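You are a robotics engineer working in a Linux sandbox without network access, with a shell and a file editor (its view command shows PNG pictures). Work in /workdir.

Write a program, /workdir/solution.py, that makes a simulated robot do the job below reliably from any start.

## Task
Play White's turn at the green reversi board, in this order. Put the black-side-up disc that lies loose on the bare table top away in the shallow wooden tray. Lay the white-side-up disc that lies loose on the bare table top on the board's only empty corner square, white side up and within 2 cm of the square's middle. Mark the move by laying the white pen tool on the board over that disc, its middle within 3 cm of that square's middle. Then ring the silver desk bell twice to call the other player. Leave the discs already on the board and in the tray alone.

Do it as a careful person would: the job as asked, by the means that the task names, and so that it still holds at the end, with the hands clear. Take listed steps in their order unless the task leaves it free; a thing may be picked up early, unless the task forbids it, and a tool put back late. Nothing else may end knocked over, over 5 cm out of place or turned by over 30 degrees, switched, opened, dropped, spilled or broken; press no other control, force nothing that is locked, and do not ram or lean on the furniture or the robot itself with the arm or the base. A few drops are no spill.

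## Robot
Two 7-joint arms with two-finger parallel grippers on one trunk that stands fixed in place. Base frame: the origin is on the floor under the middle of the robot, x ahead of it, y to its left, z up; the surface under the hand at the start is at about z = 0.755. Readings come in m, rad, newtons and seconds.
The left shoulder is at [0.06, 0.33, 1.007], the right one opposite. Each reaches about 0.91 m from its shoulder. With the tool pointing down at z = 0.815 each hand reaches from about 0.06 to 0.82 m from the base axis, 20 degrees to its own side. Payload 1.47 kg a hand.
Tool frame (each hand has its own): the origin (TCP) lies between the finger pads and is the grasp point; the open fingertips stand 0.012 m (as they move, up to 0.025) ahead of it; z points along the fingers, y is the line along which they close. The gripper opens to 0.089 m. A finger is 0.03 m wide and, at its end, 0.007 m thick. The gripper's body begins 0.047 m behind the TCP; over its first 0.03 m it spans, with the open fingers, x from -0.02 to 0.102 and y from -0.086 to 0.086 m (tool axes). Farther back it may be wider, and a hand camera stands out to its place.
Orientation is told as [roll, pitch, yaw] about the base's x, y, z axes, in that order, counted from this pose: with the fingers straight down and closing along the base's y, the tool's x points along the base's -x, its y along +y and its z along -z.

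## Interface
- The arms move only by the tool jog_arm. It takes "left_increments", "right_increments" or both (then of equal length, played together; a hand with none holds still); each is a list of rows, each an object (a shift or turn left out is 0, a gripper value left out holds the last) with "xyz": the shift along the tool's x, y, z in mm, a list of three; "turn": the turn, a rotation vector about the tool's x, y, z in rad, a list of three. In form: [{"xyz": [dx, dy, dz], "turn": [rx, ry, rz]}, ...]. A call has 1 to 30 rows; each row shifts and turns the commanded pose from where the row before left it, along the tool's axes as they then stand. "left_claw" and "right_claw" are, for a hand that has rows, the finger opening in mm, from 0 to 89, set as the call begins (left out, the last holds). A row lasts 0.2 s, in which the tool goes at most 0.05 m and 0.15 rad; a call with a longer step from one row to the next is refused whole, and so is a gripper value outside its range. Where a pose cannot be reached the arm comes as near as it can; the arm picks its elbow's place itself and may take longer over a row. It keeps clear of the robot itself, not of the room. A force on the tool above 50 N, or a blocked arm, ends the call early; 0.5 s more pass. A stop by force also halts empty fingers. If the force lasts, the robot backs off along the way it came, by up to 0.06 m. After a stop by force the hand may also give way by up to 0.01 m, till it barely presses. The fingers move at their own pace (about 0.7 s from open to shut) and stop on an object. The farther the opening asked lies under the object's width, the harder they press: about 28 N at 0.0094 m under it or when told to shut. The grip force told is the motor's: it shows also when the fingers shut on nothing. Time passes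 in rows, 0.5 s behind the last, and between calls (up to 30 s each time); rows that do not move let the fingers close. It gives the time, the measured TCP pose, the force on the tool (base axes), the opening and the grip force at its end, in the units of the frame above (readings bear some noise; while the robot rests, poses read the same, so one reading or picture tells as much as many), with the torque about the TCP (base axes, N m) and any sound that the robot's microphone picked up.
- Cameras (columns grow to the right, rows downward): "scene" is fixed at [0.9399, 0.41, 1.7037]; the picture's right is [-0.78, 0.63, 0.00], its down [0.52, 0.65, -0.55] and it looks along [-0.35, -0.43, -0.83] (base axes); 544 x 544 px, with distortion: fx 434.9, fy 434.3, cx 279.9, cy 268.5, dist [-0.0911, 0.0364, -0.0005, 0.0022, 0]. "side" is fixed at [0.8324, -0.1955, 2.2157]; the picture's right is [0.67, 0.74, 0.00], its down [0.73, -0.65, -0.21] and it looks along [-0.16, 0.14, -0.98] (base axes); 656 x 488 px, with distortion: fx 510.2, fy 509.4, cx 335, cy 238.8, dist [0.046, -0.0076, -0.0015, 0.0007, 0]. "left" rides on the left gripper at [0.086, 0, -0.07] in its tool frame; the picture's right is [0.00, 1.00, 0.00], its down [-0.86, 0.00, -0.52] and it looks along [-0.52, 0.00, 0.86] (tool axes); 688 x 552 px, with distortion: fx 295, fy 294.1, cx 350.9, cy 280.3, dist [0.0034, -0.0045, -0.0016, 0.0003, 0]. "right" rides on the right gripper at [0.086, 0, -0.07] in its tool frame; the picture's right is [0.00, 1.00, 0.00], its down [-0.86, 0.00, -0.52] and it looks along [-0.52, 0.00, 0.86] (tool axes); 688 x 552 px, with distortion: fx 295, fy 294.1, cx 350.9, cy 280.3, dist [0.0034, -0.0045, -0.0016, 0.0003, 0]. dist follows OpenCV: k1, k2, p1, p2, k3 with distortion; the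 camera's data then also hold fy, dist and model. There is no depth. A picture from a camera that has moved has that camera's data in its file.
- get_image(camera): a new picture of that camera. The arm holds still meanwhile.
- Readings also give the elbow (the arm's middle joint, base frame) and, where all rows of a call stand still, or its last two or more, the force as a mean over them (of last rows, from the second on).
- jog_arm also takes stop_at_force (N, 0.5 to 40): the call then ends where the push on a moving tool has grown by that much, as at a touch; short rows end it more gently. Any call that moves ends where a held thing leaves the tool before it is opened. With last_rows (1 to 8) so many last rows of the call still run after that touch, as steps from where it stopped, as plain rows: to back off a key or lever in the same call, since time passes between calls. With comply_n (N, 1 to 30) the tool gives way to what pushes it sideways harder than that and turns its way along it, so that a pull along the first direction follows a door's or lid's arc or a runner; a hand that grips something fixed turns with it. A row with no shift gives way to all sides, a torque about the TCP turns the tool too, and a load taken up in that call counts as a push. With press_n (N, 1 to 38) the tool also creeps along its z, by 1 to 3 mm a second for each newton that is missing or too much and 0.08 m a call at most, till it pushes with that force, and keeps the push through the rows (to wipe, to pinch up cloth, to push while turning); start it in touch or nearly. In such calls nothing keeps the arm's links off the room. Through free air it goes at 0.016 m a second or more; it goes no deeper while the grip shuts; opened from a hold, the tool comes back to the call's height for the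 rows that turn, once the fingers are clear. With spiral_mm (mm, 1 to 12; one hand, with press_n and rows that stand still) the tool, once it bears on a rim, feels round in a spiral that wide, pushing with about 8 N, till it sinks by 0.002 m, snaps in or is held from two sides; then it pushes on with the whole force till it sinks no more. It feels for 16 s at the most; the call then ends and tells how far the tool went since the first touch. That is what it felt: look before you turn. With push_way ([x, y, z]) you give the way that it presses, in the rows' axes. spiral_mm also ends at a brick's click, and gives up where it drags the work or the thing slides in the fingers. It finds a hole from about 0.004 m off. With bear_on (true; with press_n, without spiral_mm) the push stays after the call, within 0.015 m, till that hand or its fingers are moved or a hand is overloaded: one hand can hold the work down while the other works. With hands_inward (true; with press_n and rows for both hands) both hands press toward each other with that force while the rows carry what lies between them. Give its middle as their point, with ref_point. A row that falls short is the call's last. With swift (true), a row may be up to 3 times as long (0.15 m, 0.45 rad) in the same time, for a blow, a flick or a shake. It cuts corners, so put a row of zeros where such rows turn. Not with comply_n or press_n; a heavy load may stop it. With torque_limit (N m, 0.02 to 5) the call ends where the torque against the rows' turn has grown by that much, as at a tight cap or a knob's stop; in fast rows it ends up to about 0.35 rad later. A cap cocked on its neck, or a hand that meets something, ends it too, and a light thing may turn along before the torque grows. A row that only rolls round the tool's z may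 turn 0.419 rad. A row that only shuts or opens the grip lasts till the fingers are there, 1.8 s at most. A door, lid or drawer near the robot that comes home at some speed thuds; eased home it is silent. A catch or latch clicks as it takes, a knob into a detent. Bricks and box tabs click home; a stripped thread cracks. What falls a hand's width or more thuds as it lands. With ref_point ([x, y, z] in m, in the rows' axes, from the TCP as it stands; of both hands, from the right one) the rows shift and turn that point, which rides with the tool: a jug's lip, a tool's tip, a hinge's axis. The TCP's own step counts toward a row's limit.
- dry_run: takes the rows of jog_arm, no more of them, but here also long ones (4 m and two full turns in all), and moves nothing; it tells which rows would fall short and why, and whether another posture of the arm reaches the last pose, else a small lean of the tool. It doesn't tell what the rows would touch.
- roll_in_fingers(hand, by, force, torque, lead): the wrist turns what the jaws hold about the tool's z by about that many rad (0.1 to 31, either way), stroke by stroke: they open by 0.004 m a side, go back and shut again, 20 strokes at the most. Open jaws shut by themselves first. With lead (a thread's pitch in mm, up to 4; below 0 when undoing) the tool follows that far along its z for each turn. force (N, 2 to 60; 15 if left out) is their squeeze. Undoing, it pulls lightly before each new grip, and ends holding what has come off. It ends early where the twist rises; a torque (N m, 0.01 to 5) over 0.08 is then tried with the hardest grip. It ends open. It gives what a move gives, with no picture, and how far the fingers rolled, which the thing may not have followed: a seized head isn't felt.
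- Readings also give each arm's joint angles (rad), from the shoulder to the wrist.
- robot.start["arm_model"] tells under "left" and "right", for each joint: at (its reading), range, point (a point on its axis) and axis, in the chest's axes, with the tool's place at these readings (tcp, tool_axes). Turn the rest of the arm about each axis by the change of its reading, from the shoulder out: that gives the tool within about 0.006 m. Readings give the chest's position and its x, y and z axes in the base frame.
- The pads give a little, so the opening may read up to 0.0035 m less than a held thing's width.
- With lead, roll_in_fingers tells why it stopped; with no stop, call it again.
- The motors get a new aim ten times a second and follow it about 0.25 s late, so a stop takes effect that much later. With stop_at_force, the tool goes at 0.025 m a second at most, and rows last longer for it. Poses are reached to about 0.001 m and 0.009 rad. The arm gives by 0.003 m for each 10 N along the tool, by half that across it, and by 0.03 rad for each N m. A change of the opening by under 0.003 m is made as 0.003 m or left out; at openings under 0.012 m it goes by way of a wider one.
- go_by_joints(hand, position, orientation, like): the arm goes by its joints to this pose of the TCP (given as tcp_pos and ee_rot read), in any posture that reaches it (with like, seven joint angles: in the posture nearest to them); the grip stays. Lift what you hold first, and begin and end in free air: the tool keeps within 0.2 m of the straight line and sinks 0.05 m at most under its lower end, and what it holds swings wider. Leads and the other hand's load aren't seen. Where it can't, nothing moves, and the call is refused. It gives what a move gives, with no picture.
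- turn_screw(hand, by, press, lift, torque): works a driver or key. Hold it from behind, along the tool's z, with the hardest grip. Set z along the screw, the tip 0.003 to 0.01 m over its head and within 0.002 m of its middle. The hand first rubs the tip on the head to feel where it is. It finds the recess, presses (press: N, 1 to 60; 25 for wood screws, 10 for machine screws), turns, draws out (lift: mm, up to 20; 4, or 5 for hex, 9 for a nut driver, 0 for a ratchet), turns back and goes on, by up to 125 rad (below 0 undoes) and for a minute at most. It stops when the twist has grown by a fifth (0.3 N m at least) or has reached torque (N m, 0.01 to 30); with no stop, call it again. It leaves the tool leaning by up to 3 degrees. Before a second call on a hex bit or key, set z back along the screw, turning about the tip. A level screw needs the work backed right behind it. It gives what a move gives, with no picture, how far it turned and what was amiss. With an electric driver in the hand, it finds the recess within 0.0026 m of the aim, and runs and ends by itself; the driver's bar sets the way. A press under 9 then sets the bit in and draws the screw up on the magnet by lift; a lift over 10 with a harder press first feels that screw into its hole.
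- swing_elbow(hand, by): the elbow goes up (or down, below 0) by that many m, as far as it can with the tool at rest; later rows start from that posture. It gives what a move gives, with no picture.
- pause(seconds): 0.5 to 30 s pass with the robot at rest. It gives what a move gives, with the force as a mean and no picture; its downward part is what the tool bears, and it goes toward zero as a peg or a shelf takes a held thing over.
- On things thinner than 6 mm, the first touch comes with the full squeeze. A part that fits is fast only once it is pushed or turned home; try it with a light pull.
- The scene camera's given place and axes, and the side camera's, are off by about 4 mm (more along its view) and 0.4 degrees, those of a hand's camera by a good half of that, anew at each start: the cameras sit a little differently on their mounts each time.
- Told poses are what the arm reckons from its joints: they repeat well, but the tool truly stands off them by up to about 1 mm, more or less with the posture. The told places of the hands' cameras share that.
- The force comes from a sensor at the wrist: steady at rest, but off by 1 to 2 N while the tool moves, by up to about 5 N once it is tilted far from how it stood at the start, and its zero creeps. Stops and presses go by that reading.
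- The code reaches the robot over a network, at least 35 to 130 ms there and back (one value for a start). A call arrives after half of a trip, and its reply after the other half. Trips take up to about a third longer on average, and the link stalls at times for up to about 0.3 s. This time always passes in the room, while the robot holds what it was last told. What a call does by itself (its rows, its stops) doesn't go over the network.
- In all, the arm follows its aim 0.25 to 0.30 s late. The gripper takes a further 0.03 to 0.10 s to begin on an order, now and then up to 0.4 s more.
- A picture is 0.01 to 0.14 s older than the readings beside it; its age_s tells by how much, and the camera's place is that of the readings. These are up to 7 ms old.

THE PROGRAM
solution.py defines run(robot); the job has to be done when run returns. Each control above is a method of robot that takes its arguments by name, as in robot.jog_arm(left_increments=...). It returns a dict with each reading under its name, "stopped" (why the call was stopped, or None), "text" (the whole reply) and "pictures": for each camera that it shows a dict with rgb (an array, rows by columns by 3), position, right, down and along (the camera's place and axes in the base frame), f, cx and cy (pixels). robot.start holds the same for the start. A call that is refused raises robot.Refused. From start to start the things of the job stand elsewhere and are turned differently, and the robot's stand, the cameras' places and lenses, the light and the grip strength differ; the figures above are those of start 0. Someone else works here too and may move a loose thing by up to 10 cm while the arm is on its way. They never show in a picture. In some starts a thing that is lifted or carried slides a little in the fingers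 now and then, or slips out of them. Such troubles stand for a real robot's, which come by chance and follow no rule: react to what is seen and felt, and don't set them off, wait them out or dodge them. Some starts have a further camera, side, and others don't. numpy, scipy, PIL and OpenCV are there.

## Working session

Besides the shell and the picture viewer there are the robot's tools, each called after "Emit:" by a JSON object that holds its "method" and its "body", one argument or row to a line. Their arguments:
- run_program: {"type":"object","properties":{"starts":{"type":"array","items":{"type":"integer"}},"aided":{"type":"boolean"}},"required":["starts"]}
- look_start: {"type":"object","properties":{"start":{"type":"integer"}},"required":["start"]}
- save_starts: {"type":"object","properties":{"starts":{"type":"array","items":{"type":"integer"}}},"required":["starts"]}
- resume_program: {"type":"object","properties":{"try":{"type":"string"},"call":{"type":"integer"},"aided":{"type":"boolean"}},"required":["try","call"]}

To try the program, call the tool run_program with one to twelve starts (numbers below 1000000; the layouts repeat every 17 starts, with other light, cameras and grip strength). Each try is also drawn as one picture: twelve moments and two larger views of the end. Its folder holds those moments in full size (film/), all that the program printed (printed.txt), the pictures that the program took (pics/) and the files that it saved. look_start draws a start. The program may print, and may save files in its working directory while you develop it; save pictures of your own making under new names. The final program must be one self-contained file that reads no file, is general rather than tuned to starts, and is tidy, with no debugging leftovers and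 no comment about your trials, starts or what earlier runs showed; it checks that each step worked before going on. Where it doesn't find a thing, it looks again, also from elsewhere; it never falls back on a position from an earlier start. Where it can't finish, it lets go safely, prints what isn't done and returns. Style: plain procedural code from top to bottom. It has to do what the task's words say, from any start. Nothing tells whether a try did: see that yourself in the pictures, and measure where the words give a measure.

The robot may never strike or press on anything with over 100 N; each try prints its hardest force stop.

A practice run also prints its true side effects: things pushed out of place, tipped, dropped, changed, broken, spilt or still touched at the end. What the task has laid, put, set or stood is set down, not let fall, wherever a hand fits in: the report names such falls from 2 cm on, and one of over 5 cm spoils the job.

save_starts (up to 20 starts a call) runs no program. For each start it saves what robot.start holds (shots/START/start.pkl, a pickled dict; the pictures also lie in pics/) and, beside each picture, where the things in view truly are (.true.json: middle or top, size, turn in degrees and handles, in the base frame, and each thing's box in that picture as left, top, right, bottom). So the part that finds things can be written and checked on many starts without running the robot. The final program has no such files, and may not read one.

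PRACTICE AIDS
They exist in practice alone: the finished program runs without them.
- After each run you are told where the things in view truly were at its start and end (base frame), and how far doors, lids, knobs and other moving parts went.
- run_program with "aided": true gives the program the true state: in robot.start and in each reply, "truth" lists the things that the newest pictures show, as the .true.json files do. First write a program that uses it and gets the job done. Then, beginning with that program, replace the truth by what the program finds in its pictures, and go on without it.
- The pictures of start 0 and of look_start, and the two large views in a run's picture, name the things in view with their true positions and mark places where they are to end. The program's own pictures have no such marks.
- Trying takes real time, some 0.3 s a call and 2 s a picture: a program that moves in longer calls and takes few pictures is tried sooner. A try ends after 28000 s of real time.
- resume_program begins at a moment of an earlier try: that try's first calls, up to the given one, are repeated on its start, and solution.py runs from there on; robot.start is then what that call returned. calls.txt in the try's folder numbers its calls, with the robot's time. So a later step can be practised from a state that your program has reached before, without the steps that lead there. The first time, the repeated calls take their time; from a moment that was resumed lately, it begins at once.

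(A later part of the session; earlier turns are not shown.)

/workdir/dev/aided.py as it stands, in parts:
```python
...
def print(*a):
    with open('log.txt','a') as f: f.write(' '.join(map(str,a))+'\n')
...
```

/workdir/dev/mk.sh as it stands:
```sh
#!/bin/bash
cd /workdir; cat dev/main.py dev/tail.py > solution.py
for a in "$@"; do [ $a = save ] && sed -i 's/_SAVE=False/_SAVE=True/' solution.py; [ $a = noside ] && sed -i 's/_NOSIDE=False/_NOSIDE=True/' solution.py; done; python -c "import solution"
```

```bash
cd /workdir; cat dev/tail.py; cat dev/sm.py; cat dev/mkdrop.sh; ls runs/025_start139; wc runs/025_start139/log.txt
```

```text
# ======== dev tail
import pickle as _pk, functools as _ft, time as _tm
_L={'n':0,'was':{},'t':0}
def _log(*a):
    with open('log.txt','a') as f: f.write(f"{_L['t']:6.1f} "+' '.join(map(str,a))+'\n')
def _fmt(x):
    if isinstance(x,dict) and 'middle' in x: return f"<{x.get('kind')} {np.round(x['middle'],4).tolist()} yaw={x.get('yaw',0):.3f} s={x.get('support',0):.2f}>"
    if isinstance(x,dict): return '.'
    if isinstance(x,np.ndarray): return str(np.round(x,4).tolist()) if x.size<8 else '[..]'
    if isinstance(x,(list,tuple)): return '['+','.join(_fmt(y) for y in x[:4])+']'
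    if isinstance(x,float): return f'{x:.4f}'
    if callable(x): return ''
    return str(x)
def _wrap(name):
    f=globals()[name]
    def g(*a,**k):
        r=f(*a,**k); _log(name,*[_fmt(x) for x in a],'->',_fmt(a[0]['offsets'].get(a[1]) if name=='calibrate' else r)); return r
    globals()[name]=g
for _n in 'turn_over calibrate spot_board measure_board observe find plan_grasp still_there feel_down pick_up carry tray_place corner_place off_corner is_in_tray is_on_corner is_over_disc'.split(): _wrap(_n)
class _Proxy:
    def __init__(s,r):
        s.r=r; s.start=dict(r.start); s.Refused=r.Refused; s.last=r.start
        if _NOSIDE: s.start['pictures']={k:v for k,v in r.start['pictures'].items() if k!='side'}
    def jog_arm(s,**k):
        r=s.r.jog_arm(**k); s.last=r; _L['t']=r['clock']; h='left' if 'left_increments' in k else 'right'
        _log('   jog',h,len(k[h+'_increments']),r[h+'_tcp_pos'],r[h+'_ee_rot'],'w',r[h+'_width'],'g',r[h+'_grip_force'],'q7',r[h+'_joint angles'][6],r.get('heard') or '',(r['stopped'] or '')[:90]); return r
    def get_image(s,camera):
        r=s.r.get_image(camera=camera); _L['n']+=1; _log('   pic',_L['n'],camera)
        t=r.get('truth')
        if _SAVE: _pk.dump({'pic':r['pictures'][camera],'truth':t,'reading':{k:v for k,v in s.last.items() if k not in('pictures','truth','arm_model')},'cam':camera},open(f"p{_L['n']:02d}_x_{camera}.pkl",'wb'))
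        if t:
            by={'black':t[0],'white':t[2]}
            for x in t:
                n=x['name']; k={'pen tool':'pen','reversi board':'board','desk bell':'bell'}.get(n) or ('tray' if n=='disc tray' and 'top' in x else 'square' if n.startswith('board square') else None)
                if k: by[k]=x
            for nm,x in by.items():
                c=np.array(x.get('centre',x.get('top'))); old=_L['was'].get(nm)
                if old is None or np.linalg.norm(old-c)>0.0015: _log('      TRUTH',nm,c.tolist(),'yaw',x.get('yaw'),'tilt',x.get('tilt')); _L['was'][nm]=c
        return r
_run=run; _SAVE=False; _NOSIDE=False
def run(robot):
    _run(_Proxy(robot))
import sys,glob,re,json,numpy as np
for f in sorted(glob.glob(f'/workdir/runs/{sys.argv[1]}_*/log.txt'),key=lambda f:int(re.search(r'start(\d+)',f)[1])):
    L=open(f).read().split('\n'); ev=[]; T={}; sup={}
    for l in L:
        w=l.split()
        if len(w)<2: continue
        if w[1]=='TRUTH':
            p=np.array(json.loads(l[l.index('['):l.index(']')+1])); 
            if w[2] in T and w[2] not in('black','white','pen'): ev.append(f'{w[0]} MOVED {w[2]} {np.round(p-T[w[2]],3)}')
            T[w[2]]=p
            if w[-1] not in('0','1','None'): ev.append(f'{w[0]} tilt {w[2]} {w[-1]}')
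        elif l.endswith(('-> False','-> None')) and w[1]!='spot_board': ev.append(f"{w[0]} {w[1]} {(re.search(r'black|white|pen|tray|bell|board',l[15:]) or [''])[0]}")
        elif w[1]=='jog' and 'stopped' in l and 'force on the tool changed' not in l: ev.append(w[0]+' '+l[l.index('stopped'):][-45:])
        elif w[1]=='observe':
            m=re.search(r'-> <(\w+) .* s=([\d.]+)',l); sup[m[1]]=min(sup.get(m[1],1),float(m[2]))
    q=max(abs(float(m)) for m in re.findall(r'q7 (\S+)',' '.join(L)))
    res=' '.join(f"{k}{np.round((T[k]-T[r])[:2]*1000).astype(int).tolist()}" for k,r in(('black','tray'),('white','square'),('pen','square'))) if T else ''
    print(f.split('/')[3],L[-2].split()[0],res,'q7',q,'clicks',sum('click' in l for l in L),'sup',[v for v in sup.values()]); ev and print('     ','; '.join(ev)[:700])
#!/bin/bash
cd /workdir/dev; ./mk.sh save; cat drop.py >> ../solution.py; echo "_NDROP=$1; _OFF=$2" >> ../solution.py; cd ..; python -c "import solution"
calls.txt
film
film.png
log.txt
p01_x_right.pkl
p02_x_left.pkl
p03_x_left.pkl
p04_x_left.pkl
p05_x_left.pkl
p06_x_left.pkl
p07_x_left.pkl
p08_x_left.pkl
p09_x_left.pkl
p10_x_left.pkl
p11_x_left.pkl
p12_x_left.pkl
p13_x_left.pkl
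p14_x_left.pkl
p15_x_left.pkl
p16_x_left.pkl
p17_x_left.pkl
p18_x_left.pkl
p19_x_left.pkl
p20_x_left.pkl
p21_x_left.pkl
p22_x_left.pkl
p23_x_left.pkl
p24_x_right.pkl
p25_x_right.pkl
p26_x_right.pkl
p27_x_right.pkl
p28_x_right.pkl
p29_x_right.pkl
p30_x_right.pkl
p31_x_right.pkl
p32_x_right.pkl
p33_x_right.pkl
p34_x_right.pkl
p35_x_right.pkl
p36_x_right.pkl
p37_x_right.pkl
p38_x_right.pkl
p39_x_right.pkl
p40_x_right.pkl
p41_x_right.pkl
p42_x_right.pkl
p43_x_right.pkl
p44_x_right.pkl
p45_x_right.pkl
p46_x_right.pkl
p47_x_right.pkl
p48_x_right.pkl
p49_x_right.pkl
p50_x_right.pkl
p51_x_right.pkl
p52_x_right.pkl
p53_x_right.pkl
p54_x_right.pkl
p55_x_right.pkl
p56_x_right.pkl
p57_x_right.pkl
p58_x_right.pkl
p59_x_right.pkl
p60_x_right.pkl
p61_x_right.pkl
p62_x_right.pkl
p63_x_right.pkl
p64_x_right.pkl
p65_x_right.pkl
p66_x_right.pkl
p67_x_right.pkl
p68_x_right.pkl
p69_x_right.pkl
p70_x_right.pkl
p71_x_right.pkl
p72_x_right.pkl
p73_x_right.pkl
p74_x_right.pkl
p75_x_right.pkl
p76_x_right.pkl
p77_x_right.pkl
p78_x_right.pkl
pics
printed.txt
solution.py
  413  5591 36143 runs/025_start139/log.txt
```

```bash
cd /workdir; awk '$1>=160 && $1<=215' runs/025_start139/log.txt | cut -c1-230; cat runs/025_start139/printed.txt; cat dev/drop.py
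```

```text
 161.8    jog right 5 [0.4433, -0.0981, 0.7796] [0.003, -0.003, 3.065] w 0.0281 g 0.0 q7 0.431  
 164.9    jog right 15 [0.4434, -0.0978, 0.7496] [0.002, -0.002, 3.065] w 0.0281 g 0.1 q7 0.379  stopped in row 12 (right hand): the force on the tool changed by as much as was asked; the
 164.9 feel_down . right [0.4436, -0.0978, 0.7246] 0.7246 -> 0.7246
 165.7    jog right 1 [0.4434, -0.0978, 0.7508] [0.003, -0.002, 3.065] w 0.0281 g 0.1 q7 0.38  
 166.9    jog right 1 [0.4433, -0.0977, 0.7508] [0.003, -0.002, 3.065] w 0.0124 g 28.0 q7 0.38  
 167.9    jog right 1 [0.4438, -0.0979, 0.7627] [0.0, 0.002, 3.065] w 0.0124 g 27.8 q7 0.401  
 167.9 pick_up . right <pen [0.4347, -0.0971, 0.7246] yaw=-0.081 s=1.00> 3.0619 0.0000 False -> True
 169.0    jog right 2 [0.4435, -0.103, 0.7964] [-0.002, -0.002, -3.138] w 0.0124 g 28.5 q7 0.379  
 169.0 carry . right pen [0.4437, -0.1031, 0.7742] 3.1428 -> True
 170.6    jog right 5 [0.5083, -0.1032, 0.8251] [0.0, -0.002, -3.138] w 0.0124 g 28.2 q7 0.297  
 170.6 DROP pen off 0.0226 height 0.076
 171.6    jog right 1 [0.5084, -0.1032, 0.8254] [-0.002, 0.0, -3.138] w 0.0159 g 0.0 q7 0.297  
 172.5    jog right 1 [0.5083, -0.1032, 0.8253] [0.0, 0.0, -3.138] w 0.0159 g 0.0 q7 0.297  
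 173.3    jog right 1 [0.5074, -0.1035, 0.8557] [-0.002, 0.0, -3.138] w 0.0159 g 0.1 q7 0.332  
 174.3    jog right 1 [0.5076, -0.1032, 0.856] [-0.002, 0.0, -3.138] w 0.0 g 22.0 q7 0.332  
 174.3 carry . right pen [0.587, -0.1029, 0.7742] 3.1428 -> False
 175.6    jog right 3 [0.5076, -0.1036, 0.9449] [-0.002, 0.002, -3.138] w 0.0 g 22.6 q7 0.403  
 176.4    jog right 1 [0.4817, -0.1033, 0.9454] [-0.004, 0.005, -3.138] w 0.0861 g 0.1 q7 0.466  
 176.4    pic 52 right
 176.4       TRUTH pen [0.428, -0.117, 0.731] yaw 68.0 tilt 90
 176.4 observe . . <pen [0.5078, -0.1031, 0.8556] yaw=0.000 s=0.00> -> <pen [0.4184, -0.1351, 0.7246] yaw=1.148 s=0.98>
 177.9    jog right 3 [0.3919, -0.1352, 0.9446] [-0.002, 0.005, -3.14] w 0.0888 g 0.0 q7 0.663  
 177.9    pic 53 right
 177.9 observe . . <pen [0.4184, -0.1351, 0.7246] yaw=1.148 s=0.98> -> <pen [0.419, -0.134, 0.7246] yaw=1.174 s=1.00>
 177.9 find . pen right [0.5078, -0.1031, 0.8556] -> <pen [0.419, -0.134, 0.7246] yaw=1.174 s=1.00>
 177.9 plan_grasp . right <pen [0.419, -0.134, 0.7246] yaw=1.174 s=1.00> <None [0.587, -0.1029, 0.7742] yaw=0.001 s=0.00> [] -> [4.3153,0.0000,0.0375]
 177.9 plan_grasp . right <pen [0.419, -0.134, 0.7246] yaw=1.174 s=1.00> <None [0.587, -0.1029, 0.7742] yaw=0.001 s=0.00> [] -> [4.3153,0.0000,0.0375]
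 180.6    jog right 9 [0.4085, -0.1573, 0.9447] [0.003, -0.002, -1.969] w 0.0888 g 0.0 q7 -0.518  
 180.6    pic 54 right
 180.6 observe . . <pen [0.419, -0.134, 0.7246] yaw=1.174 s=1.00> -> <pen [0.42, -0.1358, 0.7246] yaw=1.193 s=1.00>
 181.6    jog right 1 [0.4099, -0.1598, 0.9446] [0.004, -0.002, -1.972] w 0.0888 g 0.0 q7 -0.522  
 181.6    pic 55 right
 181.6 observe . . <pen [0.42, -0.1358, 0.7246] yaw=1.193 s=1.00> -> <pen [0.4201, -0.1358, 0.7246] yaw=1.195 s=1.00>
 183.6    jog right 5 [0.4231, -0.1279, 0.7796] [-0.002, 0.002, -1.971] w 0.0289 g 0.1 q7 -0.888  
 183.6    pic 56 right
 183.6 still_there . right <pen [0.4201, -0.1358, 0.7246] yaw=1.195 s=1.00> -> False
 183.6 pick_up . right <pen [0.4201, -0.1358, 0.7246] yaw=1.195 s=1.00> 4.3153 0.0000 True -> False
 185.4    jog right 5 [0.4229, -0.1277, 0.9441] [0.002, 0.005, -1.97] w 0.0289 g 0.1 q7 -0.534  
 186.8    jog right 1 [0.4091, -0.1577, 0.9446] [-0.003, 0.0, -1.967] w 0.0888 g 0.1 q7 -0.504  
 186.8    pic 57 right
 186.8 observe . . <pen [0.419, -0.134, 0.7246] yaw=0.000 s=0.00> -> <pen [0.42, -0.1362, 0.7246] yaw=1.194 s=1.00>
 187.8    jog right 1 [0.4102, -0.1598, 0.9446] [-0.003, 0.0, -1.967] w 0.0888 g 0.0 q7 -0.51  
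 187.8    pic 58 right
 187.8 observe . . <pen [0.42, -0.1362, 0.7246] yaw=1.194 s=1.00> -> <pen [0.4203, -0.1352, 0.7246] yaw=1.192 s=1.00>
 187.8 find . pen right [0.419, -0.134, 0.7246] -> <pen [0.4203, -0.1352, 0.7246] yaw=1.192 s=1.00>
 187.8 plan_grasp . right <pen [0.4203, -0.1352, 0.7246] yaw=1.192 s=1.00> <None [0.587, -0.1029, 0.7742] yaw=0.001 s=0.00> [] -> [4.3338,0.0000,0.0368]
 187.8 plan_grasp . right <pen [0.4203, -0.1352, 0.7246] yaw=1.192 s=1.00> <None [0.587, -0.1029, 0.7742] yaw=0.001 s=0.00> [] -> [4.3338,0.0000,0.0368]
 188.9    jog right 1 [0.4101, -0.1597, 0.9446] [-0.003, 0.0, -1.95] w 0.0888 g 0.0 q7 -0.527  
 188.9    pic 59 right
 188.9 observe . . <pen [0.4203, -0.1352, 0.7246] yaw=1.192 s=1.00> -> <pen [0.42, -0.136, 0.7246] yaw=1.192 s=1.00>
 190.9    jog right 5 [0.4227, -0.1289, 0.7796] [-0.002, -0.002, -1.95] w 0.0289 g 0.0 q7 -0.915  
 194.1    jog right 15 [0.4235, -0.129, 0.7495] [0.0, 0.0, -1.95] w 0.0289 g 0.1 q7 -1.028  stopped in row 13 (right hand): the force on the tool changed by as much as was asked; the
 194.1 feel_down . right [0.4233, -0.1277, 0.7246] 0.7246 -> 0.7245
 194.9    jog right 1 [0.4224, -0.1269, 0.7507] [-0.002, 0.0, -1.95] w 0.0289 g 0.2 q7 -1.019  
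 196.1    jog right 1 [0.4224, -0.127, 0.7506] [-0.002, 0.0, -1.95] w 0.0111 g 27.4 q7 -1.019  
 197.0    jog right 1 [0.423, -0.1274, 0.7618] [-0.002, 0.0, -1.95] w 0.0111 g 1.6 q7 -0.984  
 197.0 pick_up . right <pen [0.42, -0.136, 0.7246] yaw=1.192 s=1.00> 4.3338 0.0000 False -> False
 198.6    jog right 5 [0.423, -0.1277, 0.9455] [0.0, 0.002, -1.951] w 0.0111 g 28.1 q7 -0.527  
 199.9    jog right 1 [0.4102, -0.1586, 0.9444] [0.002, -0.004, -1.955] w 0.0888 g 0.1 q7 -0.499 thud 
 199.9    pic 60 right
 199.9       TRUTH pen [0.456, -0.037, 0.73] yaw 80.0 tilt 0
 199.9 observe . . <pen [0.4203, -0.1352, 0.7246] yaw=0.000 s=0.00> -> None
 201.4    jog right 3 [0.5112, -0.1587, 0.9452] [0.0, -0.004, -1.955] w 0.0888 g 0.0 q7 -0.904  
 201.4    pic 61 right
 201.4 observe . . <pen [0.5203, -0.1352, 0.7246] yaw=0.000 s=0.00> -> <pen [0.4556, -0.0573, 0.7246] yaw=1.393 s=1.00>
 202.8    jog right 3 [0.4453, -0.0811, 0.9445] [0.003, -0.004, -1.955] w 0.0888 g 0.0 q7 -0.597  
 202.8    pic 62 right
 202.8 observe . . <pen [0.4556, -0.0573, 0.7246] yaw=1.393 s=1.00> -> <pen [0.4562, -0.0565, 0.7246] yaw=1.395 s=1.00>
 202.8 find . pen right [0.4203, -0.1352, 0.7246] -> <pen [0.4562, -0.0565, 0.7246] yaw=1.395 s=1.00>
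 202.8 measure_board . <board [0.7497, -0.2497, 0.7742] yaw=1.572 s=0.00> -> <board [0.7492, -0.2489, 0.7751] yaw=1.572 s=0.00>
 202.8 off_corner . [0.4598, -0.0363, 0.7246] -> [0.0659, 0.1423]
 202.8 is_over_disc . <pen [0.4562, -0.0565, 0.7246] yaw=1.395 s=1.00> -> False
 202.8 plan_grasp . right <pen [0.4562, -0.0565, 0.7246] yaw=1.395 s=1.00> <None [0.587, -0.1029, 0.7742] yaw=0.001 s=0.00> [4.3338] -> [4.5363,0.0000,0.0026]
 204.2    jog right 2 [0.4521, -0.0823, 0.9449] [0.002, 0.002, -1.742] w 0.0888 g 0.0 q7 -0.841  
 204.2    pic 63 right
 204.2 observe . . <pen [0.4562, -0.0565, 0.7246] yaw=1.395 s=1.00> -> <pen [0.4561, -0.0564, 0.7246] yaw=1.396 s=1.00>
 205.9    jog right 4 [0.4576, -0.0478, 0.7956] [-0.003, 0.0, -1.747] w 0.0284 g 0.1 q7 -1.093  
 205.9    pic 64 right
 205.9 still_there . right <pen [0.4561, -0.0564, 0.7246] yaw=1.396 s=1.00> -> True
 208.6    jog right 20 [0.4571, -0.0474, 0.7731] [-0.002, 0.002, -1.747] w 0.0284 g 0.0 q7 -1.124  stopped in row 10 (right hand): the force on the tool changed by as much as was asked; the
 208.6 feel_down . right [0.4577, -0.0476, 0.7246] 0.7246 -> 0.7481
 208.6 pick_up . right <pen [0.4561, -0.0564, 0.7246] yaw=1.396 s=1.00> 4.5363 0.0000 True -> False
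 210.2    jog right 5 [0.4572, -0.0472, 0.9448] [-0.002, 0.003, -1.747] w 0.0284 g 0.1 q7 -0.852  
 211.6    jog right 1 [0.4512, -0.0813, 0.9442] [0.0, -0.002, -1.742] w 0.0883 g 0.1 q7 -0.838  
 211.6    pic 65 right
 211.6 observe . . <pen [0.4562, -0.0565, 0.7246] yaw=0.000 s=0.00> -> <pen [0.4559, -0.0564, 0.7246] yaw=1.393 s=1.00>
 212.6    jog right 1 [0.4512, -0.0812, 0.945] [0.0, -0.002, -1.742] w 0.0883 g 0.0 q7 -0.838  
 212.6    pic 66 right
 212.6 observe . . <pen [0.4559, -0.0564, 0.7246] yaw=1.393 s=1.00> -> <pen [0.4559, -0.0564, 0.7246] yaw=1.394 s=1.00>
 212.6 find . pen right [0.4562, -0.0565, 0.7246] -> <pen [0.4559, -0.0564, 0.7246] yaw=1.394 s=1.00>
 212.6 measure_board . <board [0.7492, -0.2489, 0.7751] yaw=1.572 s=0.00> -> <board [0.7496, -0.2496, 0.7744] yaw=1.573 s=0.00>
 212.6 off_corner . [0.4595, -0.0362, 0.7246] -> [0.067, 0.1427]
 212.6 is_over_disc . <pen [0.4559, -0.0564, 0.7246] yaw=1.394 s=1.00> -> False
 212.6 plan_grasp . right <pen [0.4559, -0.0564, 0.7246] yaw=1.394 s=1.00> <None [0.587, -0.1029, 0.7742] yaw=0.001 s=0.00> [4.3338] -> [4.5353,0.0000,0.0036]
 213.8    jog right 1 [0.4513, -0.0824, 0.9448] [0.0, -0.001, -1.751] w 0.0883 g 0.1 q7 -0.829  
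 213.8    pic 67 right
 213.8 observe . . <pen [0.4559, -0.0564, 0.7246] yaw=1.394 s=1.00> -> <pen [0.456, -0.0563, 0.7246] yaw=1.395 s=1.00>
Stopped: the pen tool did not get to its place. Not done: lay the pen tool over the white disc; ring the bell twice.

# ======== forced drops (practice only)
_D={'black':0,'white':0,'pen':0}; _rng=[None]; _follow=follow; _carry=carry; _cur=[None]
def carry(job,hand,kind,position,yaw):
    _cur[0]=kind if _D[kind]<_NDROP[kind] else None
    r=_carry(job,hand,kind,position,yaw); _cur[0]=None; return r
def follow(job,hand,waypoints,*a,**k):
    kind=_cur[0]
    if kind is None: return _follow(job,hand,waypoints,*a,**k)
    _cur[0]=None
    if _rng[0] is None: _rng[0]=np.random.default_rng(int(abs(job['board']['middle'][0])*1e9)%100000)
    P=np.array(waypoints); t=np.linspace(0,len(P)-1,400); F=np.column_stack([np.interp(t,np.arange(len(P)),P[:,i]) for i in range(6)])
    g=ground(job,F[:,:3]); e=np.flatnonzero(np.diff(g)>0.012)
    if _OFF[kind]=='end' and kind=='pen' and g[-1]<job['table']+0.04: return _follow(job,hand,waypoints,*a,**k)
    if _OFF[kind]=='end':
        _D[kind]+=1; _follow(job,hand,waypoints); mid=P[-1]+np.r_[_rng[0].uniform(-.008,.008,2),0,0,0,0]; _follow(job,hand,[mid]); _log('DROP',kind,'end')
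        grip(job,hand,WIDTHS[kind]+0.004); _follow(job,hand,[mid]); _follow(job,hand,[mid+[0,0,0.03,0,0,0]]); grip(job,hand,0.0)
        return False
    if not len(e): return _follow(job,hand,waypoints,*a,**k)
    _D[kind]+=1; s=apart(F,F[0]); off=_rng[0].uniform(*_OFF[kind]); at=s[e[0]]+off
    n=int(t[np.argmin(abs(s-at))]); mid=F[np.argmin(abs(s-at))]
    _follow(job,hand,[*P[:n+1],mid])
    _log('DROP',kind,'off',round(off,4),'height',round(mid[2]-0.025-job['table'],3))
    grip(job,hand,WIDTHS[kind]+0.004); _follow(job,hand,[mid]); _follow(job,hand,[mid+[0,0,0.03,0,0,0]]); grip(job,hand,0.0)
    return False
```

```bash
cd /workdir; python - <<'E'
import glob,re
for f in sorted(glob.glob('runs/*/log.txt')):
    L=open(f).read().split('\n'); prev=None
    for i,l in enumerate(L):
        m=re.search(r'jog (\w+) .* w ([\d.]+) g ([\d.]+)',l)
        if not m: continue
        w,g=float(m[2]),float(m[3])
        if (0.6<g<15) or 'left the tool' in l or 'held thing' in l: print(f.split('/')[1],l[:200])
E
```

```text
012_start100   44.2    jog left 15 [0.3107, 0.0916, 0.7477] [0.002, -0.002, -3.138] w 0.0502 g 0.7 q7 0.792  stopped in row 12 (left hand): the force on the tool changed by as much as was asked; the 
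012_start103  137.2    jog right 15 [0.4336, -0.0138, 0.7834] [0.002, -0.003, -1.567] w 0.0 g 18.9 q7 -0.698  stopped in row 7 (right hand): the held thing left the tool; the commanded pose is now the
012_start107   43.3    jog left 1 [0.4449, 0.171, 0.7618] [0.0, 0.005, 3.14] w 0.0343 g 8.5 q7 -0.236  
012_start108   48.2    jog left 14 [0.4186, 0.1322, 0.7772] [0.0, -0.002, 3.14] w 0.0 g 22.1 q7 0.213  stopped in row 4 (left hand): the held thing left the tool; the commanded pose is now the 
012_start111  130.6    jog left 16 [0.7359, 0.1209, 0.8054] [-0.002, 0.079, 2.843] w 0.0 g 14.0 q7 -0.37 click stopped in row 15 (left hand): the force on the tool changed by as much as was asked; the 
012_start111  134.9    jog left 15 [0.7358, 0.121, 0.8054] [-0.002, 0.079, 2.843] w 0.0 g 13.2 q7 -0.367 click stopped in row 14 (left hand): the force on the tool changed by as much as was asked; the 
013_start107  158.4    jog right 16 [0.6172, -0.0307, 0.8253] [-0.001, 0.002, -1.567] w 0.0 g 20.4 q7 -0.843  stopped in row 15 (right hand): the held thing left the tool; the commanded pose is now th
015_start120   87.6    jog left 15 [0.489, 0.1923, 0.7658] [0.002, 0.002, -3.138] w 0.05 g 0.7 q7 0.117  stopped in row 7 (left hand): the force on the tool changed by as much as was asked; the c
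015_start122   52.6    jog left 12 [0.3687, 0.108, 0.7767] [0.0, -0.002, 3.133] w 0.0 g 22.6 q7 0.637  stopped in row 5 (left hand): the held thing left the tool; the commanded pose is now the 
015_start122  126.9    jog right 1 [0.4779, -0.0665, 0.9443] [-0.004, 0.0, -1.572] w 0.0884 g 1.5 q7 -1.71  
015_start124  141.1    jog right 1 [0.5256, -0.0308, 0.9449] [0.0, -0.002, -1.565] w 0.0886 g 0.9 q7 -1.045  
015_start126  268.6    jog right 15 [0.5337, -0.0545, 0.779] [0.0, -0.002, -0.585] w 0.0499 g 0.8 q7 -1.962  stopped in row 13 (right hand): the force on the tool changed by as much as was asked; the
017_start125  176.8    jog right 22 [0.4007, -0.1444, 0.905] [-0.408, -0.208, -3.142] w 0.0499 g 0.1 q7 -0.393 thud stopped in row 18 (left hand): the held thing left the tool; the commanded pose is now the
017_start126  161.8    jog left 22 [0.4, 0.1452, 0.9043] [-0.004, 0.004, -3.14] w 0.0 g 18.8 q7 0.482 thud stopped in row 22 (left hand): the held thing left the tool; the commanded pose is now the
017_start127   60.0    jog left 1 [0.4873, 0.0703, 0.8137] [-0.002, 0.0, 3.142] w 0.0 g 14.4 q7 0.702  
017_start127   61.5    jog left 4 [0.4874, 0.0699, 0.9449] [-0.002, 0.0, 3.142] w 0.0 g 14.8 q7 0.6  
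018_start126  162.4    jog right 13 [0.5587, -0.0648, 0.8249] [0.0, 0.002, -1.573] w 0.0 g 20.2 q7 -1.093  stopped in row 10 (right hand): the held thing left the tool; the commanded pose is now th
018_start126  178.9    jog right 9 [0.609, -0.1029, 0.826] [0.002, 0.002, -1.574] w 0.0 g 19.9 q7 -1.213  stopped in row 9 (right hand): the held thing left the tool; the commanded pose is now the
018_start127   73.4    jog left 1 [0.5067, 0.0771, 0.8128] [0.005, -0.003, 3.14] w 0.0 g 14.2 q7 0.77  
018_start127   74.9    jog left 4 [0.5067, 0.0772, 0.9444] [0.002, -0.005, 3.14] w 0.0 g 14.9 q7 0.63  
019_start128  142.4    jog right 4 [0.5974, -0.1078, 0.8766] [0.0, 0.0, 3.14] w 0.0 g 22.6 q7 0.326  stopped in row 3 (right hand): the held thing left the tool; the commanded pose is now the
019_start128  153.9    jog right 4 [0.6044, -0.107, 0.8685] [0.0, 0.0, 2.265] w 0.0 g 20.1 q7 1.168  stopped in row 2 (right hand): the held thing left the tool; the commanded pose is now the
019_start128  164.5    jog right 4 [0.6035, -0.1059, 0.8763] [0.0, 0.002, 2.444] w 0.0 g 20.6 q7 1.011  stopped in row 3 (right hand): the held thing left the tool; the commanded pose is now the
019_start130  165.7    jog right 4 [0.6102, -0.1065, 0.8774] [0.0, -0.002, -1.05] w 0.0 g 21.8 q7 -2.016  stopped in row 3 (right hand): the held thing left the tool; the commanded pose is now the
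019_start131   81.5    jog left 1 [0.5406, 0.1524, 0.9441] [0.0, 0.002, 3.138] w 0.0888 g 0.9 q7 0.33  
019_start131   88.1    jog left 15 [0.5665, 0.1522, 0.7581] [0.0, -0.003, 3.14] w 0.0497 g 0.8 q7 0.246  stopped in row 11 (left hand): the force on the tool changed by as much as was asked; the 
021_start126   58.8    jog left 1 [0.3892, 0.1088, 0.7617] [0.0, -0.002, 3.14] w 0.0345 g 2.5 q7 0.604  
021_start126  121.8    jog right 13 [0.6071, -0.1011, 0.8253] [0.0, 0.002, -1.571] w 0.0 g 17.9 q7 -1.187  stopped in row 13 (right hand): the held thing left the tool; the commanded pose is now th
021_start126  132.6    jog right 1 [0.588, -0.0982, 0.805] [-0.002, 0.0, -1.571] w 0.0499 g 1.4 q7 -1.152  
021_start126  171.1    jog right 16 [0.397, 0.0041, 0.7766] [0.0, -0.005, -1.588] w 0.0 g 19.1 q7 -0.679  stopped in row 5 (right hand): the held thing left the tool; the commanded pose is now the
021_start135  186.4    jog left 16 [0.7407, 0.1706, 0.8055] [-0.002, 0.04, 2.908] w 0.0 g 14.7 q7 -0.243 click stopped in row 15 (left hand): the force on the tool changed by as much as was asked; the 
021_start135  190.7    jog left 15 [0.7399, 0.1703, 0.8055] [-0.002, 0.04, 2.916] w 0.0 g 14.4 q7 -0.23 click stopped in row 14 (left hand): the force on the tool changed by as much as was asked; the 
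022_start136  222.0    jog right 1 [0.4683, -0.0346, 0.9442] [0.002, 0.003, -1.548] w 0.0884 g 0.7 q7 -0.918  
022_start138  171.6    jog left 1 [0.7159, 0.1744, 0.9462] [0.0, 0.042, 2.908] w 0.0 g 7.3 q7 -0.024  
022_start139   60.2    jog left 15 [0.4788, 0.131, 0.7828] [-0.002, 0.003, 3.142] w 0.0 g 21.2 q7 0.288  stopped in row 11 (left hand): the held thing left the tool; the commanded pose is now the
022_start139   70.4    jog left 15 [0.4554, 0.1203, 0.7472] [0.0, 0.0, -3.142] w 0.05 g 0.7 q7 0.297  stopped in row 13 (left hand): the force on the tool changed by as much as was asked; the 
022_start140  166.8    jog right 1 [0.5942, -0.0959, 0.9447] [-0.002, 0.004, -1.663] w 0.0889 g 1.0 q7 -0.981  
024_start136  133.0    jog right 13 [0.3666, -0.0328, 0.7771] [-0.003, 0.0, 2.531] w 0.0 g 23.0 q7 1.571  stopped in row 9 (right hand): the held thing left the tool; the commanded pose is now the
024_start136  147.4    jog right 8 [0.3705, -0.0374, 0.7769] [0.002, -0.002, 2.67] w 0.0 g 22.6 q7 1.447  stopped in row 5 (right hand): the held thing left the tool; the commanded pose is now the
024_start140  140.7    jog right 13 [0.4271, -0.1029, 0.777] [0.0, 0.004, 3.116] w 0.0 g 22.9 q7 1.073  stopped in row 13 (right hand): the held thing left the tool; the commanded pose is now th
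024_start143   67.8    jog left 1 [0.3879, 0.1679, 0.7621] [0.0, 0.005, -3.14] w 0.0344 g 4.7 q7 0.281  
024_start143  159.3    jog right 13 [0.3783, -0.1025, 0.777] [0.0, -0.002, 3.135] w 0.0 g 23.1 q7 0.777  stopped in row 13 (right hand): the held thing left the tool; the commanded pose is now th
025_start139  197.0    jog right 1 [0.423, -0.1274, 0.7618] [-0.002, 0.0, -1.95] w 0.0111 g 1.6 q7 -0.984  
025_start140   55.7    jog left 14 [0.483, 0.1301, 0.7759] [-0.002, -0.007, 3.136] w 0.0 g 21.6 q7 0.436  stopped in row 8 (left hand): the held thing left the tool; the commanded pose is now the 
025_start140  195.9    jog right 1 [0.5116, -0.1035, 0.9443] [-0.002, 0.0, 3.138] w 0.0886 g 0.8 q7 0.675  
025_start143  153.4    jog right 13 [0.3678, -0.0776, 0.7655] [0.002, -0.002, 2.52] w 0.0 g 22.7 q7 1.494  stopped in row 9 (right hand): the held thing left the tool; the commanded pose is now the
025_start144  135.9    jog right 30 [0.356, -0.1271, 0.766] [0.0, 0.002, 2.419] w 0.0 g 22.1 q7 0.386  stopped in row 19 (right hand): the held thing left the tool; the commanded pose is now th
025_start144  152.5    jog right 23 [0.3715, -0.1451, 0.7654] [0.0, 0.0, 0.813] w 0.0 g 22.8 q7 1.929  stopped in row 17 (right hand): the held thing left the tool; the commanded pose is now th
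```

```bash
cd /workdir; grep -n "DROP" runs/025_start144/log.txt; awk '$1>=160 && $1<=260' runs/025_start144/log.txt | grep -v "pic \|observe\|plan_grasp\|measure_board" | cut -c1-200 | head -90
```

```text
234: 169.8 DROP pen off -0.0337 height 0.048
284: 199.8 DROP pen off 0.0324 height 0.076
 162.4    jog right 14 [0.3685, -0.1372, 0.7495] [0.0, -0.003, 1.18] w 0.0288 g 0.1 q7 1.581  stopped in row 12 (right hand): the force on the tool changed by as much as was asked; the
 162.4 feel_down . right [0.3685, -0.1378, 0.7246] 0.7246 -> 0.7245
 162.4 still_there . right <pen [0.3651, -0.1461, 0.7246] yaw=1.182 s=1.00> -> True
 163.4    jog right 1 [0.3693, -0.1382, 0.7507] [0.004, 0.002, 1.18] w 0.0288 g 0.1 q7 1.581  
 164.6    jog right 1 [0.3687, -0.1376, 0.7508] [0.004, 0.002, 1.18] w 0.0125 g 27.9 q7 1.583  
 165.4    jog right 1 [0.3685, -0.1383, 0.7623] [0.004, 0.003, 1.18] w 0.0125 g 27.8 q7 1.59  
 165.4 pick_up . right <pen [0.3651, -0.1461, 0.7246] yaw=1.182 s=1.00> 1.1796 0.0000 True -> True
 168.1    jog right 10 [0.3781, -0.1544, 0.7652] [-0.002, 0.0, 0.002] w 0.0125 g 27.7 q7 2.714  
 168.1 carry . right pen [0.3786, -0.1536, 0.7786] 0.0037 -> True
 169.8    jog right 6 [0.4531, -0.1531, 0.7979] [0.0, -0.346, 0.004] w 0.0125 g 27.7 q7 2.681  
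 169.8 DROP pen off -0.0337 height 0.048
 170.8    jog right 1 [0.4529, -0.1533, 0.7977] [0.0, -0.346, 0.004] w 0.0164 g 0.1 q7 2.681  
 171.6    jog right 1 [0.4529, -0.1533, 0.7977] [0.0, -0.346, 0.004] w 0.0164 g 0.1 q7 2.681  
 172.4    jog right 1 [0.4527, -0.1542, 0.8269] [0.0, -0.346, 0.004] w 0.0164 g 0.1 q7 2.688  
 173.4    jog right 1 [0.4529, -0.1539, 0.827] [-0.005, -0.337, 0.003] w 0.0 g 23.2 q7 2.691  
 173.4 carry . right pen [0.5886, -0.1528, 0.7786] 0.0037 -> False
 174.6    jog right 3 [0.4534, -0.1538, 0.9445] [-0.005, -0.339, 0.003] w 0.0 g 23.2 q7 2.73  
 176.6    jog right 6 [0.4774, -0.1436, 0.9447] [0.0, -0.004, 0.396] w 0.0888 g 0.1 q7 2.405  
 176.6       TRUTH pen [0.463, -0.15, 0.754] yaw 0.0 tilt 21
 177.5    jog right 1 [0.4708, -0.1396, 0.9445] [-0.002, 0.004, 0.507] w 0.0888 g 0.1 q7 2.313  
 177.5 find . pen right [0.4531, -0.1537, 0.8273] -> <pen [0.4481, -0.152, 0.7246] yaw=0.039 s=1.00>
 182.3    jog right 20 [0.4222, -0.1532, 0.945] [-0.002, -0.004, -3.105] w 0.0888 g 0.0 q7 -0.103  
 183.2    jog right 1 [0.4194, -0.1549, 0.945] [0.0, -0.003, -3.109] w 0.0888 g 0.0 q7 -0.105  
 184.9    jog right 5 [0.4543, -0.1533, 0.7795] [-0.002, -0.002, -3.107] w 0.0288 g 0.0 q7 -0.236  
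 184.9 still_there . right <pen [0.4441, -0.1538, 0.7246] yaw=0.003 s=1.00> -> False
 184.9 pick_up . right <pen [0.4441, -0.1538, 0.7246] yaw=0.003 s=1.00> 3.1806 0.0000 True -> False
 186.6    jog right 5 [0.4531, -0.1536, 0.944] [-0.003, 0.003, -3.109] w 0.0288 g 0.1 q7 -0.068  
 187.9    jog right 1 [0.4225, -0.1521, 0.9447] [0.0, 0.0, -3.101] w 0.0883 g 0.0 q7 -0.084  
 188.8    jog right 1 [0.4189, -0.1548, 0.9449] [0.0, 0.0, -3.101] w 0.0883 g 0.1 q7 -0.091  
 188.8 find . pen right [0.4481, -0.152, 0.7246] -> <pen [0.4441, -0.1539, 0.7246] yaw=0.004 s=1.00>
 189.8    jog right 1 [0.4176, -0.1543, 0.9449] [0.0, 0.0, -3.136] w 0.0883 g 0.0 q7 -0.061  
 191.5    jog right 5 [0.4535, -0.1531, 0.7801] [0.004, -0.005, -3.134] w 0.028 g 0.1 q7 -0.197  
 194.7    jog right 15 [0.4541, -0.1546, 0.7496] [0.002, -0.004, -3.134] w 0.028 g 0.1 q7 -0.251  stopped in row 13 (right hand): the force on the tool changed by as much as was asked; the
 194.7 feel_down . right [0.4541, -0.1535, 0.7246] 0.7246 -> 0.7246
 195.4    jog right 1 [0.454, -0.1528, 0.7507] [-0.004, 0.005, -3.134] w 0.028 g 0.0 q7 -0.253  
 196.4    jog right 1 [0.454, -0.1527, 0.7506] [-0.004, 0.005, -3.134] w 0.0125 g 28.0 q7 -0.253  
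 197.2    jog right 1 [0.4535, -0.1529, 0.762] [-0.004, 0.005, -3.134] w 0.0125 g 28.1 q7 -0.229  
 197.2 pick_up . right <pen [0.4451, -0.1535, 0.7246] yaw=0.009 s=1.00> 3.1458 0.0000 False -> True
 198.2    jog right 2 [0.4546, -0.1528, 0.7969] [-0.004, 0.005, -3.134] w 0.0125 g 27.8 q7 -0.157  
 198.2 carry . right pen [0.4539, -0.1533, 0.7786] 3.1453 -> True
 199.8    jog right 5 [0.5188, -0.1522, 0.8252] [0.002, -0.004, 3.14] w 0.0125 g 27.8 q7 -0.148  
 199.8 DROP pen off 0.0324 height 0.076
 200.8    jog right 1 [0.519, -0.1525, 0.8253] [0.002, -0.002, 3.14] w 0.016 g 0.0 q7 -0.148  
 201.6    jog right 1 [0.519, -0.1526, 0.8253] [0.002, -0.002, 3.14] w 0.016 g 0.1 q7 -0.148  
 202.5    jog right 1 [0.5188, -0.1527, 0.8559] [-0.002, 0.004, -3.136] w 0.016 g 0.1 q7 -0.131  
 203.5    jog right 1 [0.5186, -0.1527, 0.8558] [-0.002, 0.002, -3.136] w 0.0 g 22.0 q7 -0.131  
 203.5 carry . right pen [0.5886, -0.1528, 0.7786] 3.1453 -> False
 204.7    jog right 3 [0.5186, -0.1524, 0.9445] [-0.002, 0.004, -3.135] w 0.0 g 22.4 q7 -0.04  
 206.0    jog right 1 [0.4923, -0.1532, 0.945] [0.0, 0.002, -3.136] w 0.0888 g 0.1 q7 -0.014  
 206.0       TRUTH pen [0.454, -0.159, 0.751] yaw 30.0 tilt 90
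 207.3    jog right 3 [0.4127, -0.164, 0.9451] [0.0, 0.005, -3.136] w 0.0888 g 0.1 q7 -0.066  
 209.0    jog right 5 [0.5925, -0.1527, 0.9444] [0.002, -0.003, -3.135] w 0.0888 g 0.0 q7 -0.073  
 210.8    jog right 5 [0.4426, -0.0669, 0.9445] [0.0, 0.003, -3.138] w 0.0888 g 0.1 q7 0.227  
 212.2    jog right 3 [0.4159, -0.169, 0.9447] [-0.003, 0.003, -3.134] w 0.0888 g 0.1 q7 -0.012  
 213.3    jog right 2 [0.4427, -0.2393, 0.9447] [-0.002, 0.0, -3.136] w 0.0888 g 0.1 q7 -0.129  
 214.6    jog right 3 [0.4287, -0.1502, 0.9451] [0.002, 0.002, -3.136] w 0.0888 g 0.0 q7 0.058  
 215.5    jog right 1 [0.4171, -0.1632, 0.9446] [0.0, 0.002, -3.136] w 0.0888 g 0.0 q7 0.01  
 218.3    jog right 10 [0.3394, -0.5197, 0.9797] [-0.002, 0.002, -3.134] w 0.0888 g 0.1 q7 -0.826  
 222.9    jog right 11 [0.6769, -0.3032, 0.9436] [0.0, -0.003, -3.138] w 0.0888 g 0.0 q7 0.325  
 223.8    jog right 1 [0.679, -0.3358, 0.9448] [-0.002, 0.0, -3.136] w 0.0888 g 0.0 q7 0.258  
 226.0    jog right 3 [0.7071, -0.2335, 0.9438] [0.002, 0.0, -2.995] w 0.0888 g 0.0 q7 0.276  
 230.0    jog right 12 [0.3392, -0.5209, 0.9809] [0.002, 0.0, -2.995] w 0.0888 g 0.1 q7 -0.993  
 235.6    jog left 21 [0.4007, -0.0002, 1.0263] [0.002, 0.002, 0.372] w 0.0888 g 0.0 q7 -2.002  
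 239.2    jog left 15 [0.4012, 0.0005, 1.0264] [0.002, 0.002, 2.374] w 0.0888 g 0.0 q7 -0.002  
 243.0    jog left 15 [0.401, 0.0003, 1.0263] [-0.002, 0.0, -1.909] w 0.0888 g 0.0 q7 1.998  
 249.2    jog left 14 [0.3402, 0.5202, 0.9814] [-0.002, -0.002, -1.911] w 0.0888 g 0.1 q7 1.012  
 251.6    jog right 9 [0.4178, -0.181, 0.9442] [0.005, -0.002, -2.997] w 0.0888 g 0.1 q7 -0.297  
 253.9    jog right 8 [0.6791, -0.3368, 0.9445] [0.002, -0.002, -2.995] w 0.0888 g 0.0 q7 -0.524  
 256.4    jog right 8 [0.4566, -0.1544, 0.9443] [0.002, -0.002, -2.995] w 0.0888 g 0.2 q7 -0.161  
 257.5    jog right 2 [0.4154, -0.1693, 0.9446] [0.002, 0.0, -2.995] w 0.0888 g 0.1 q7 -0.22  
```

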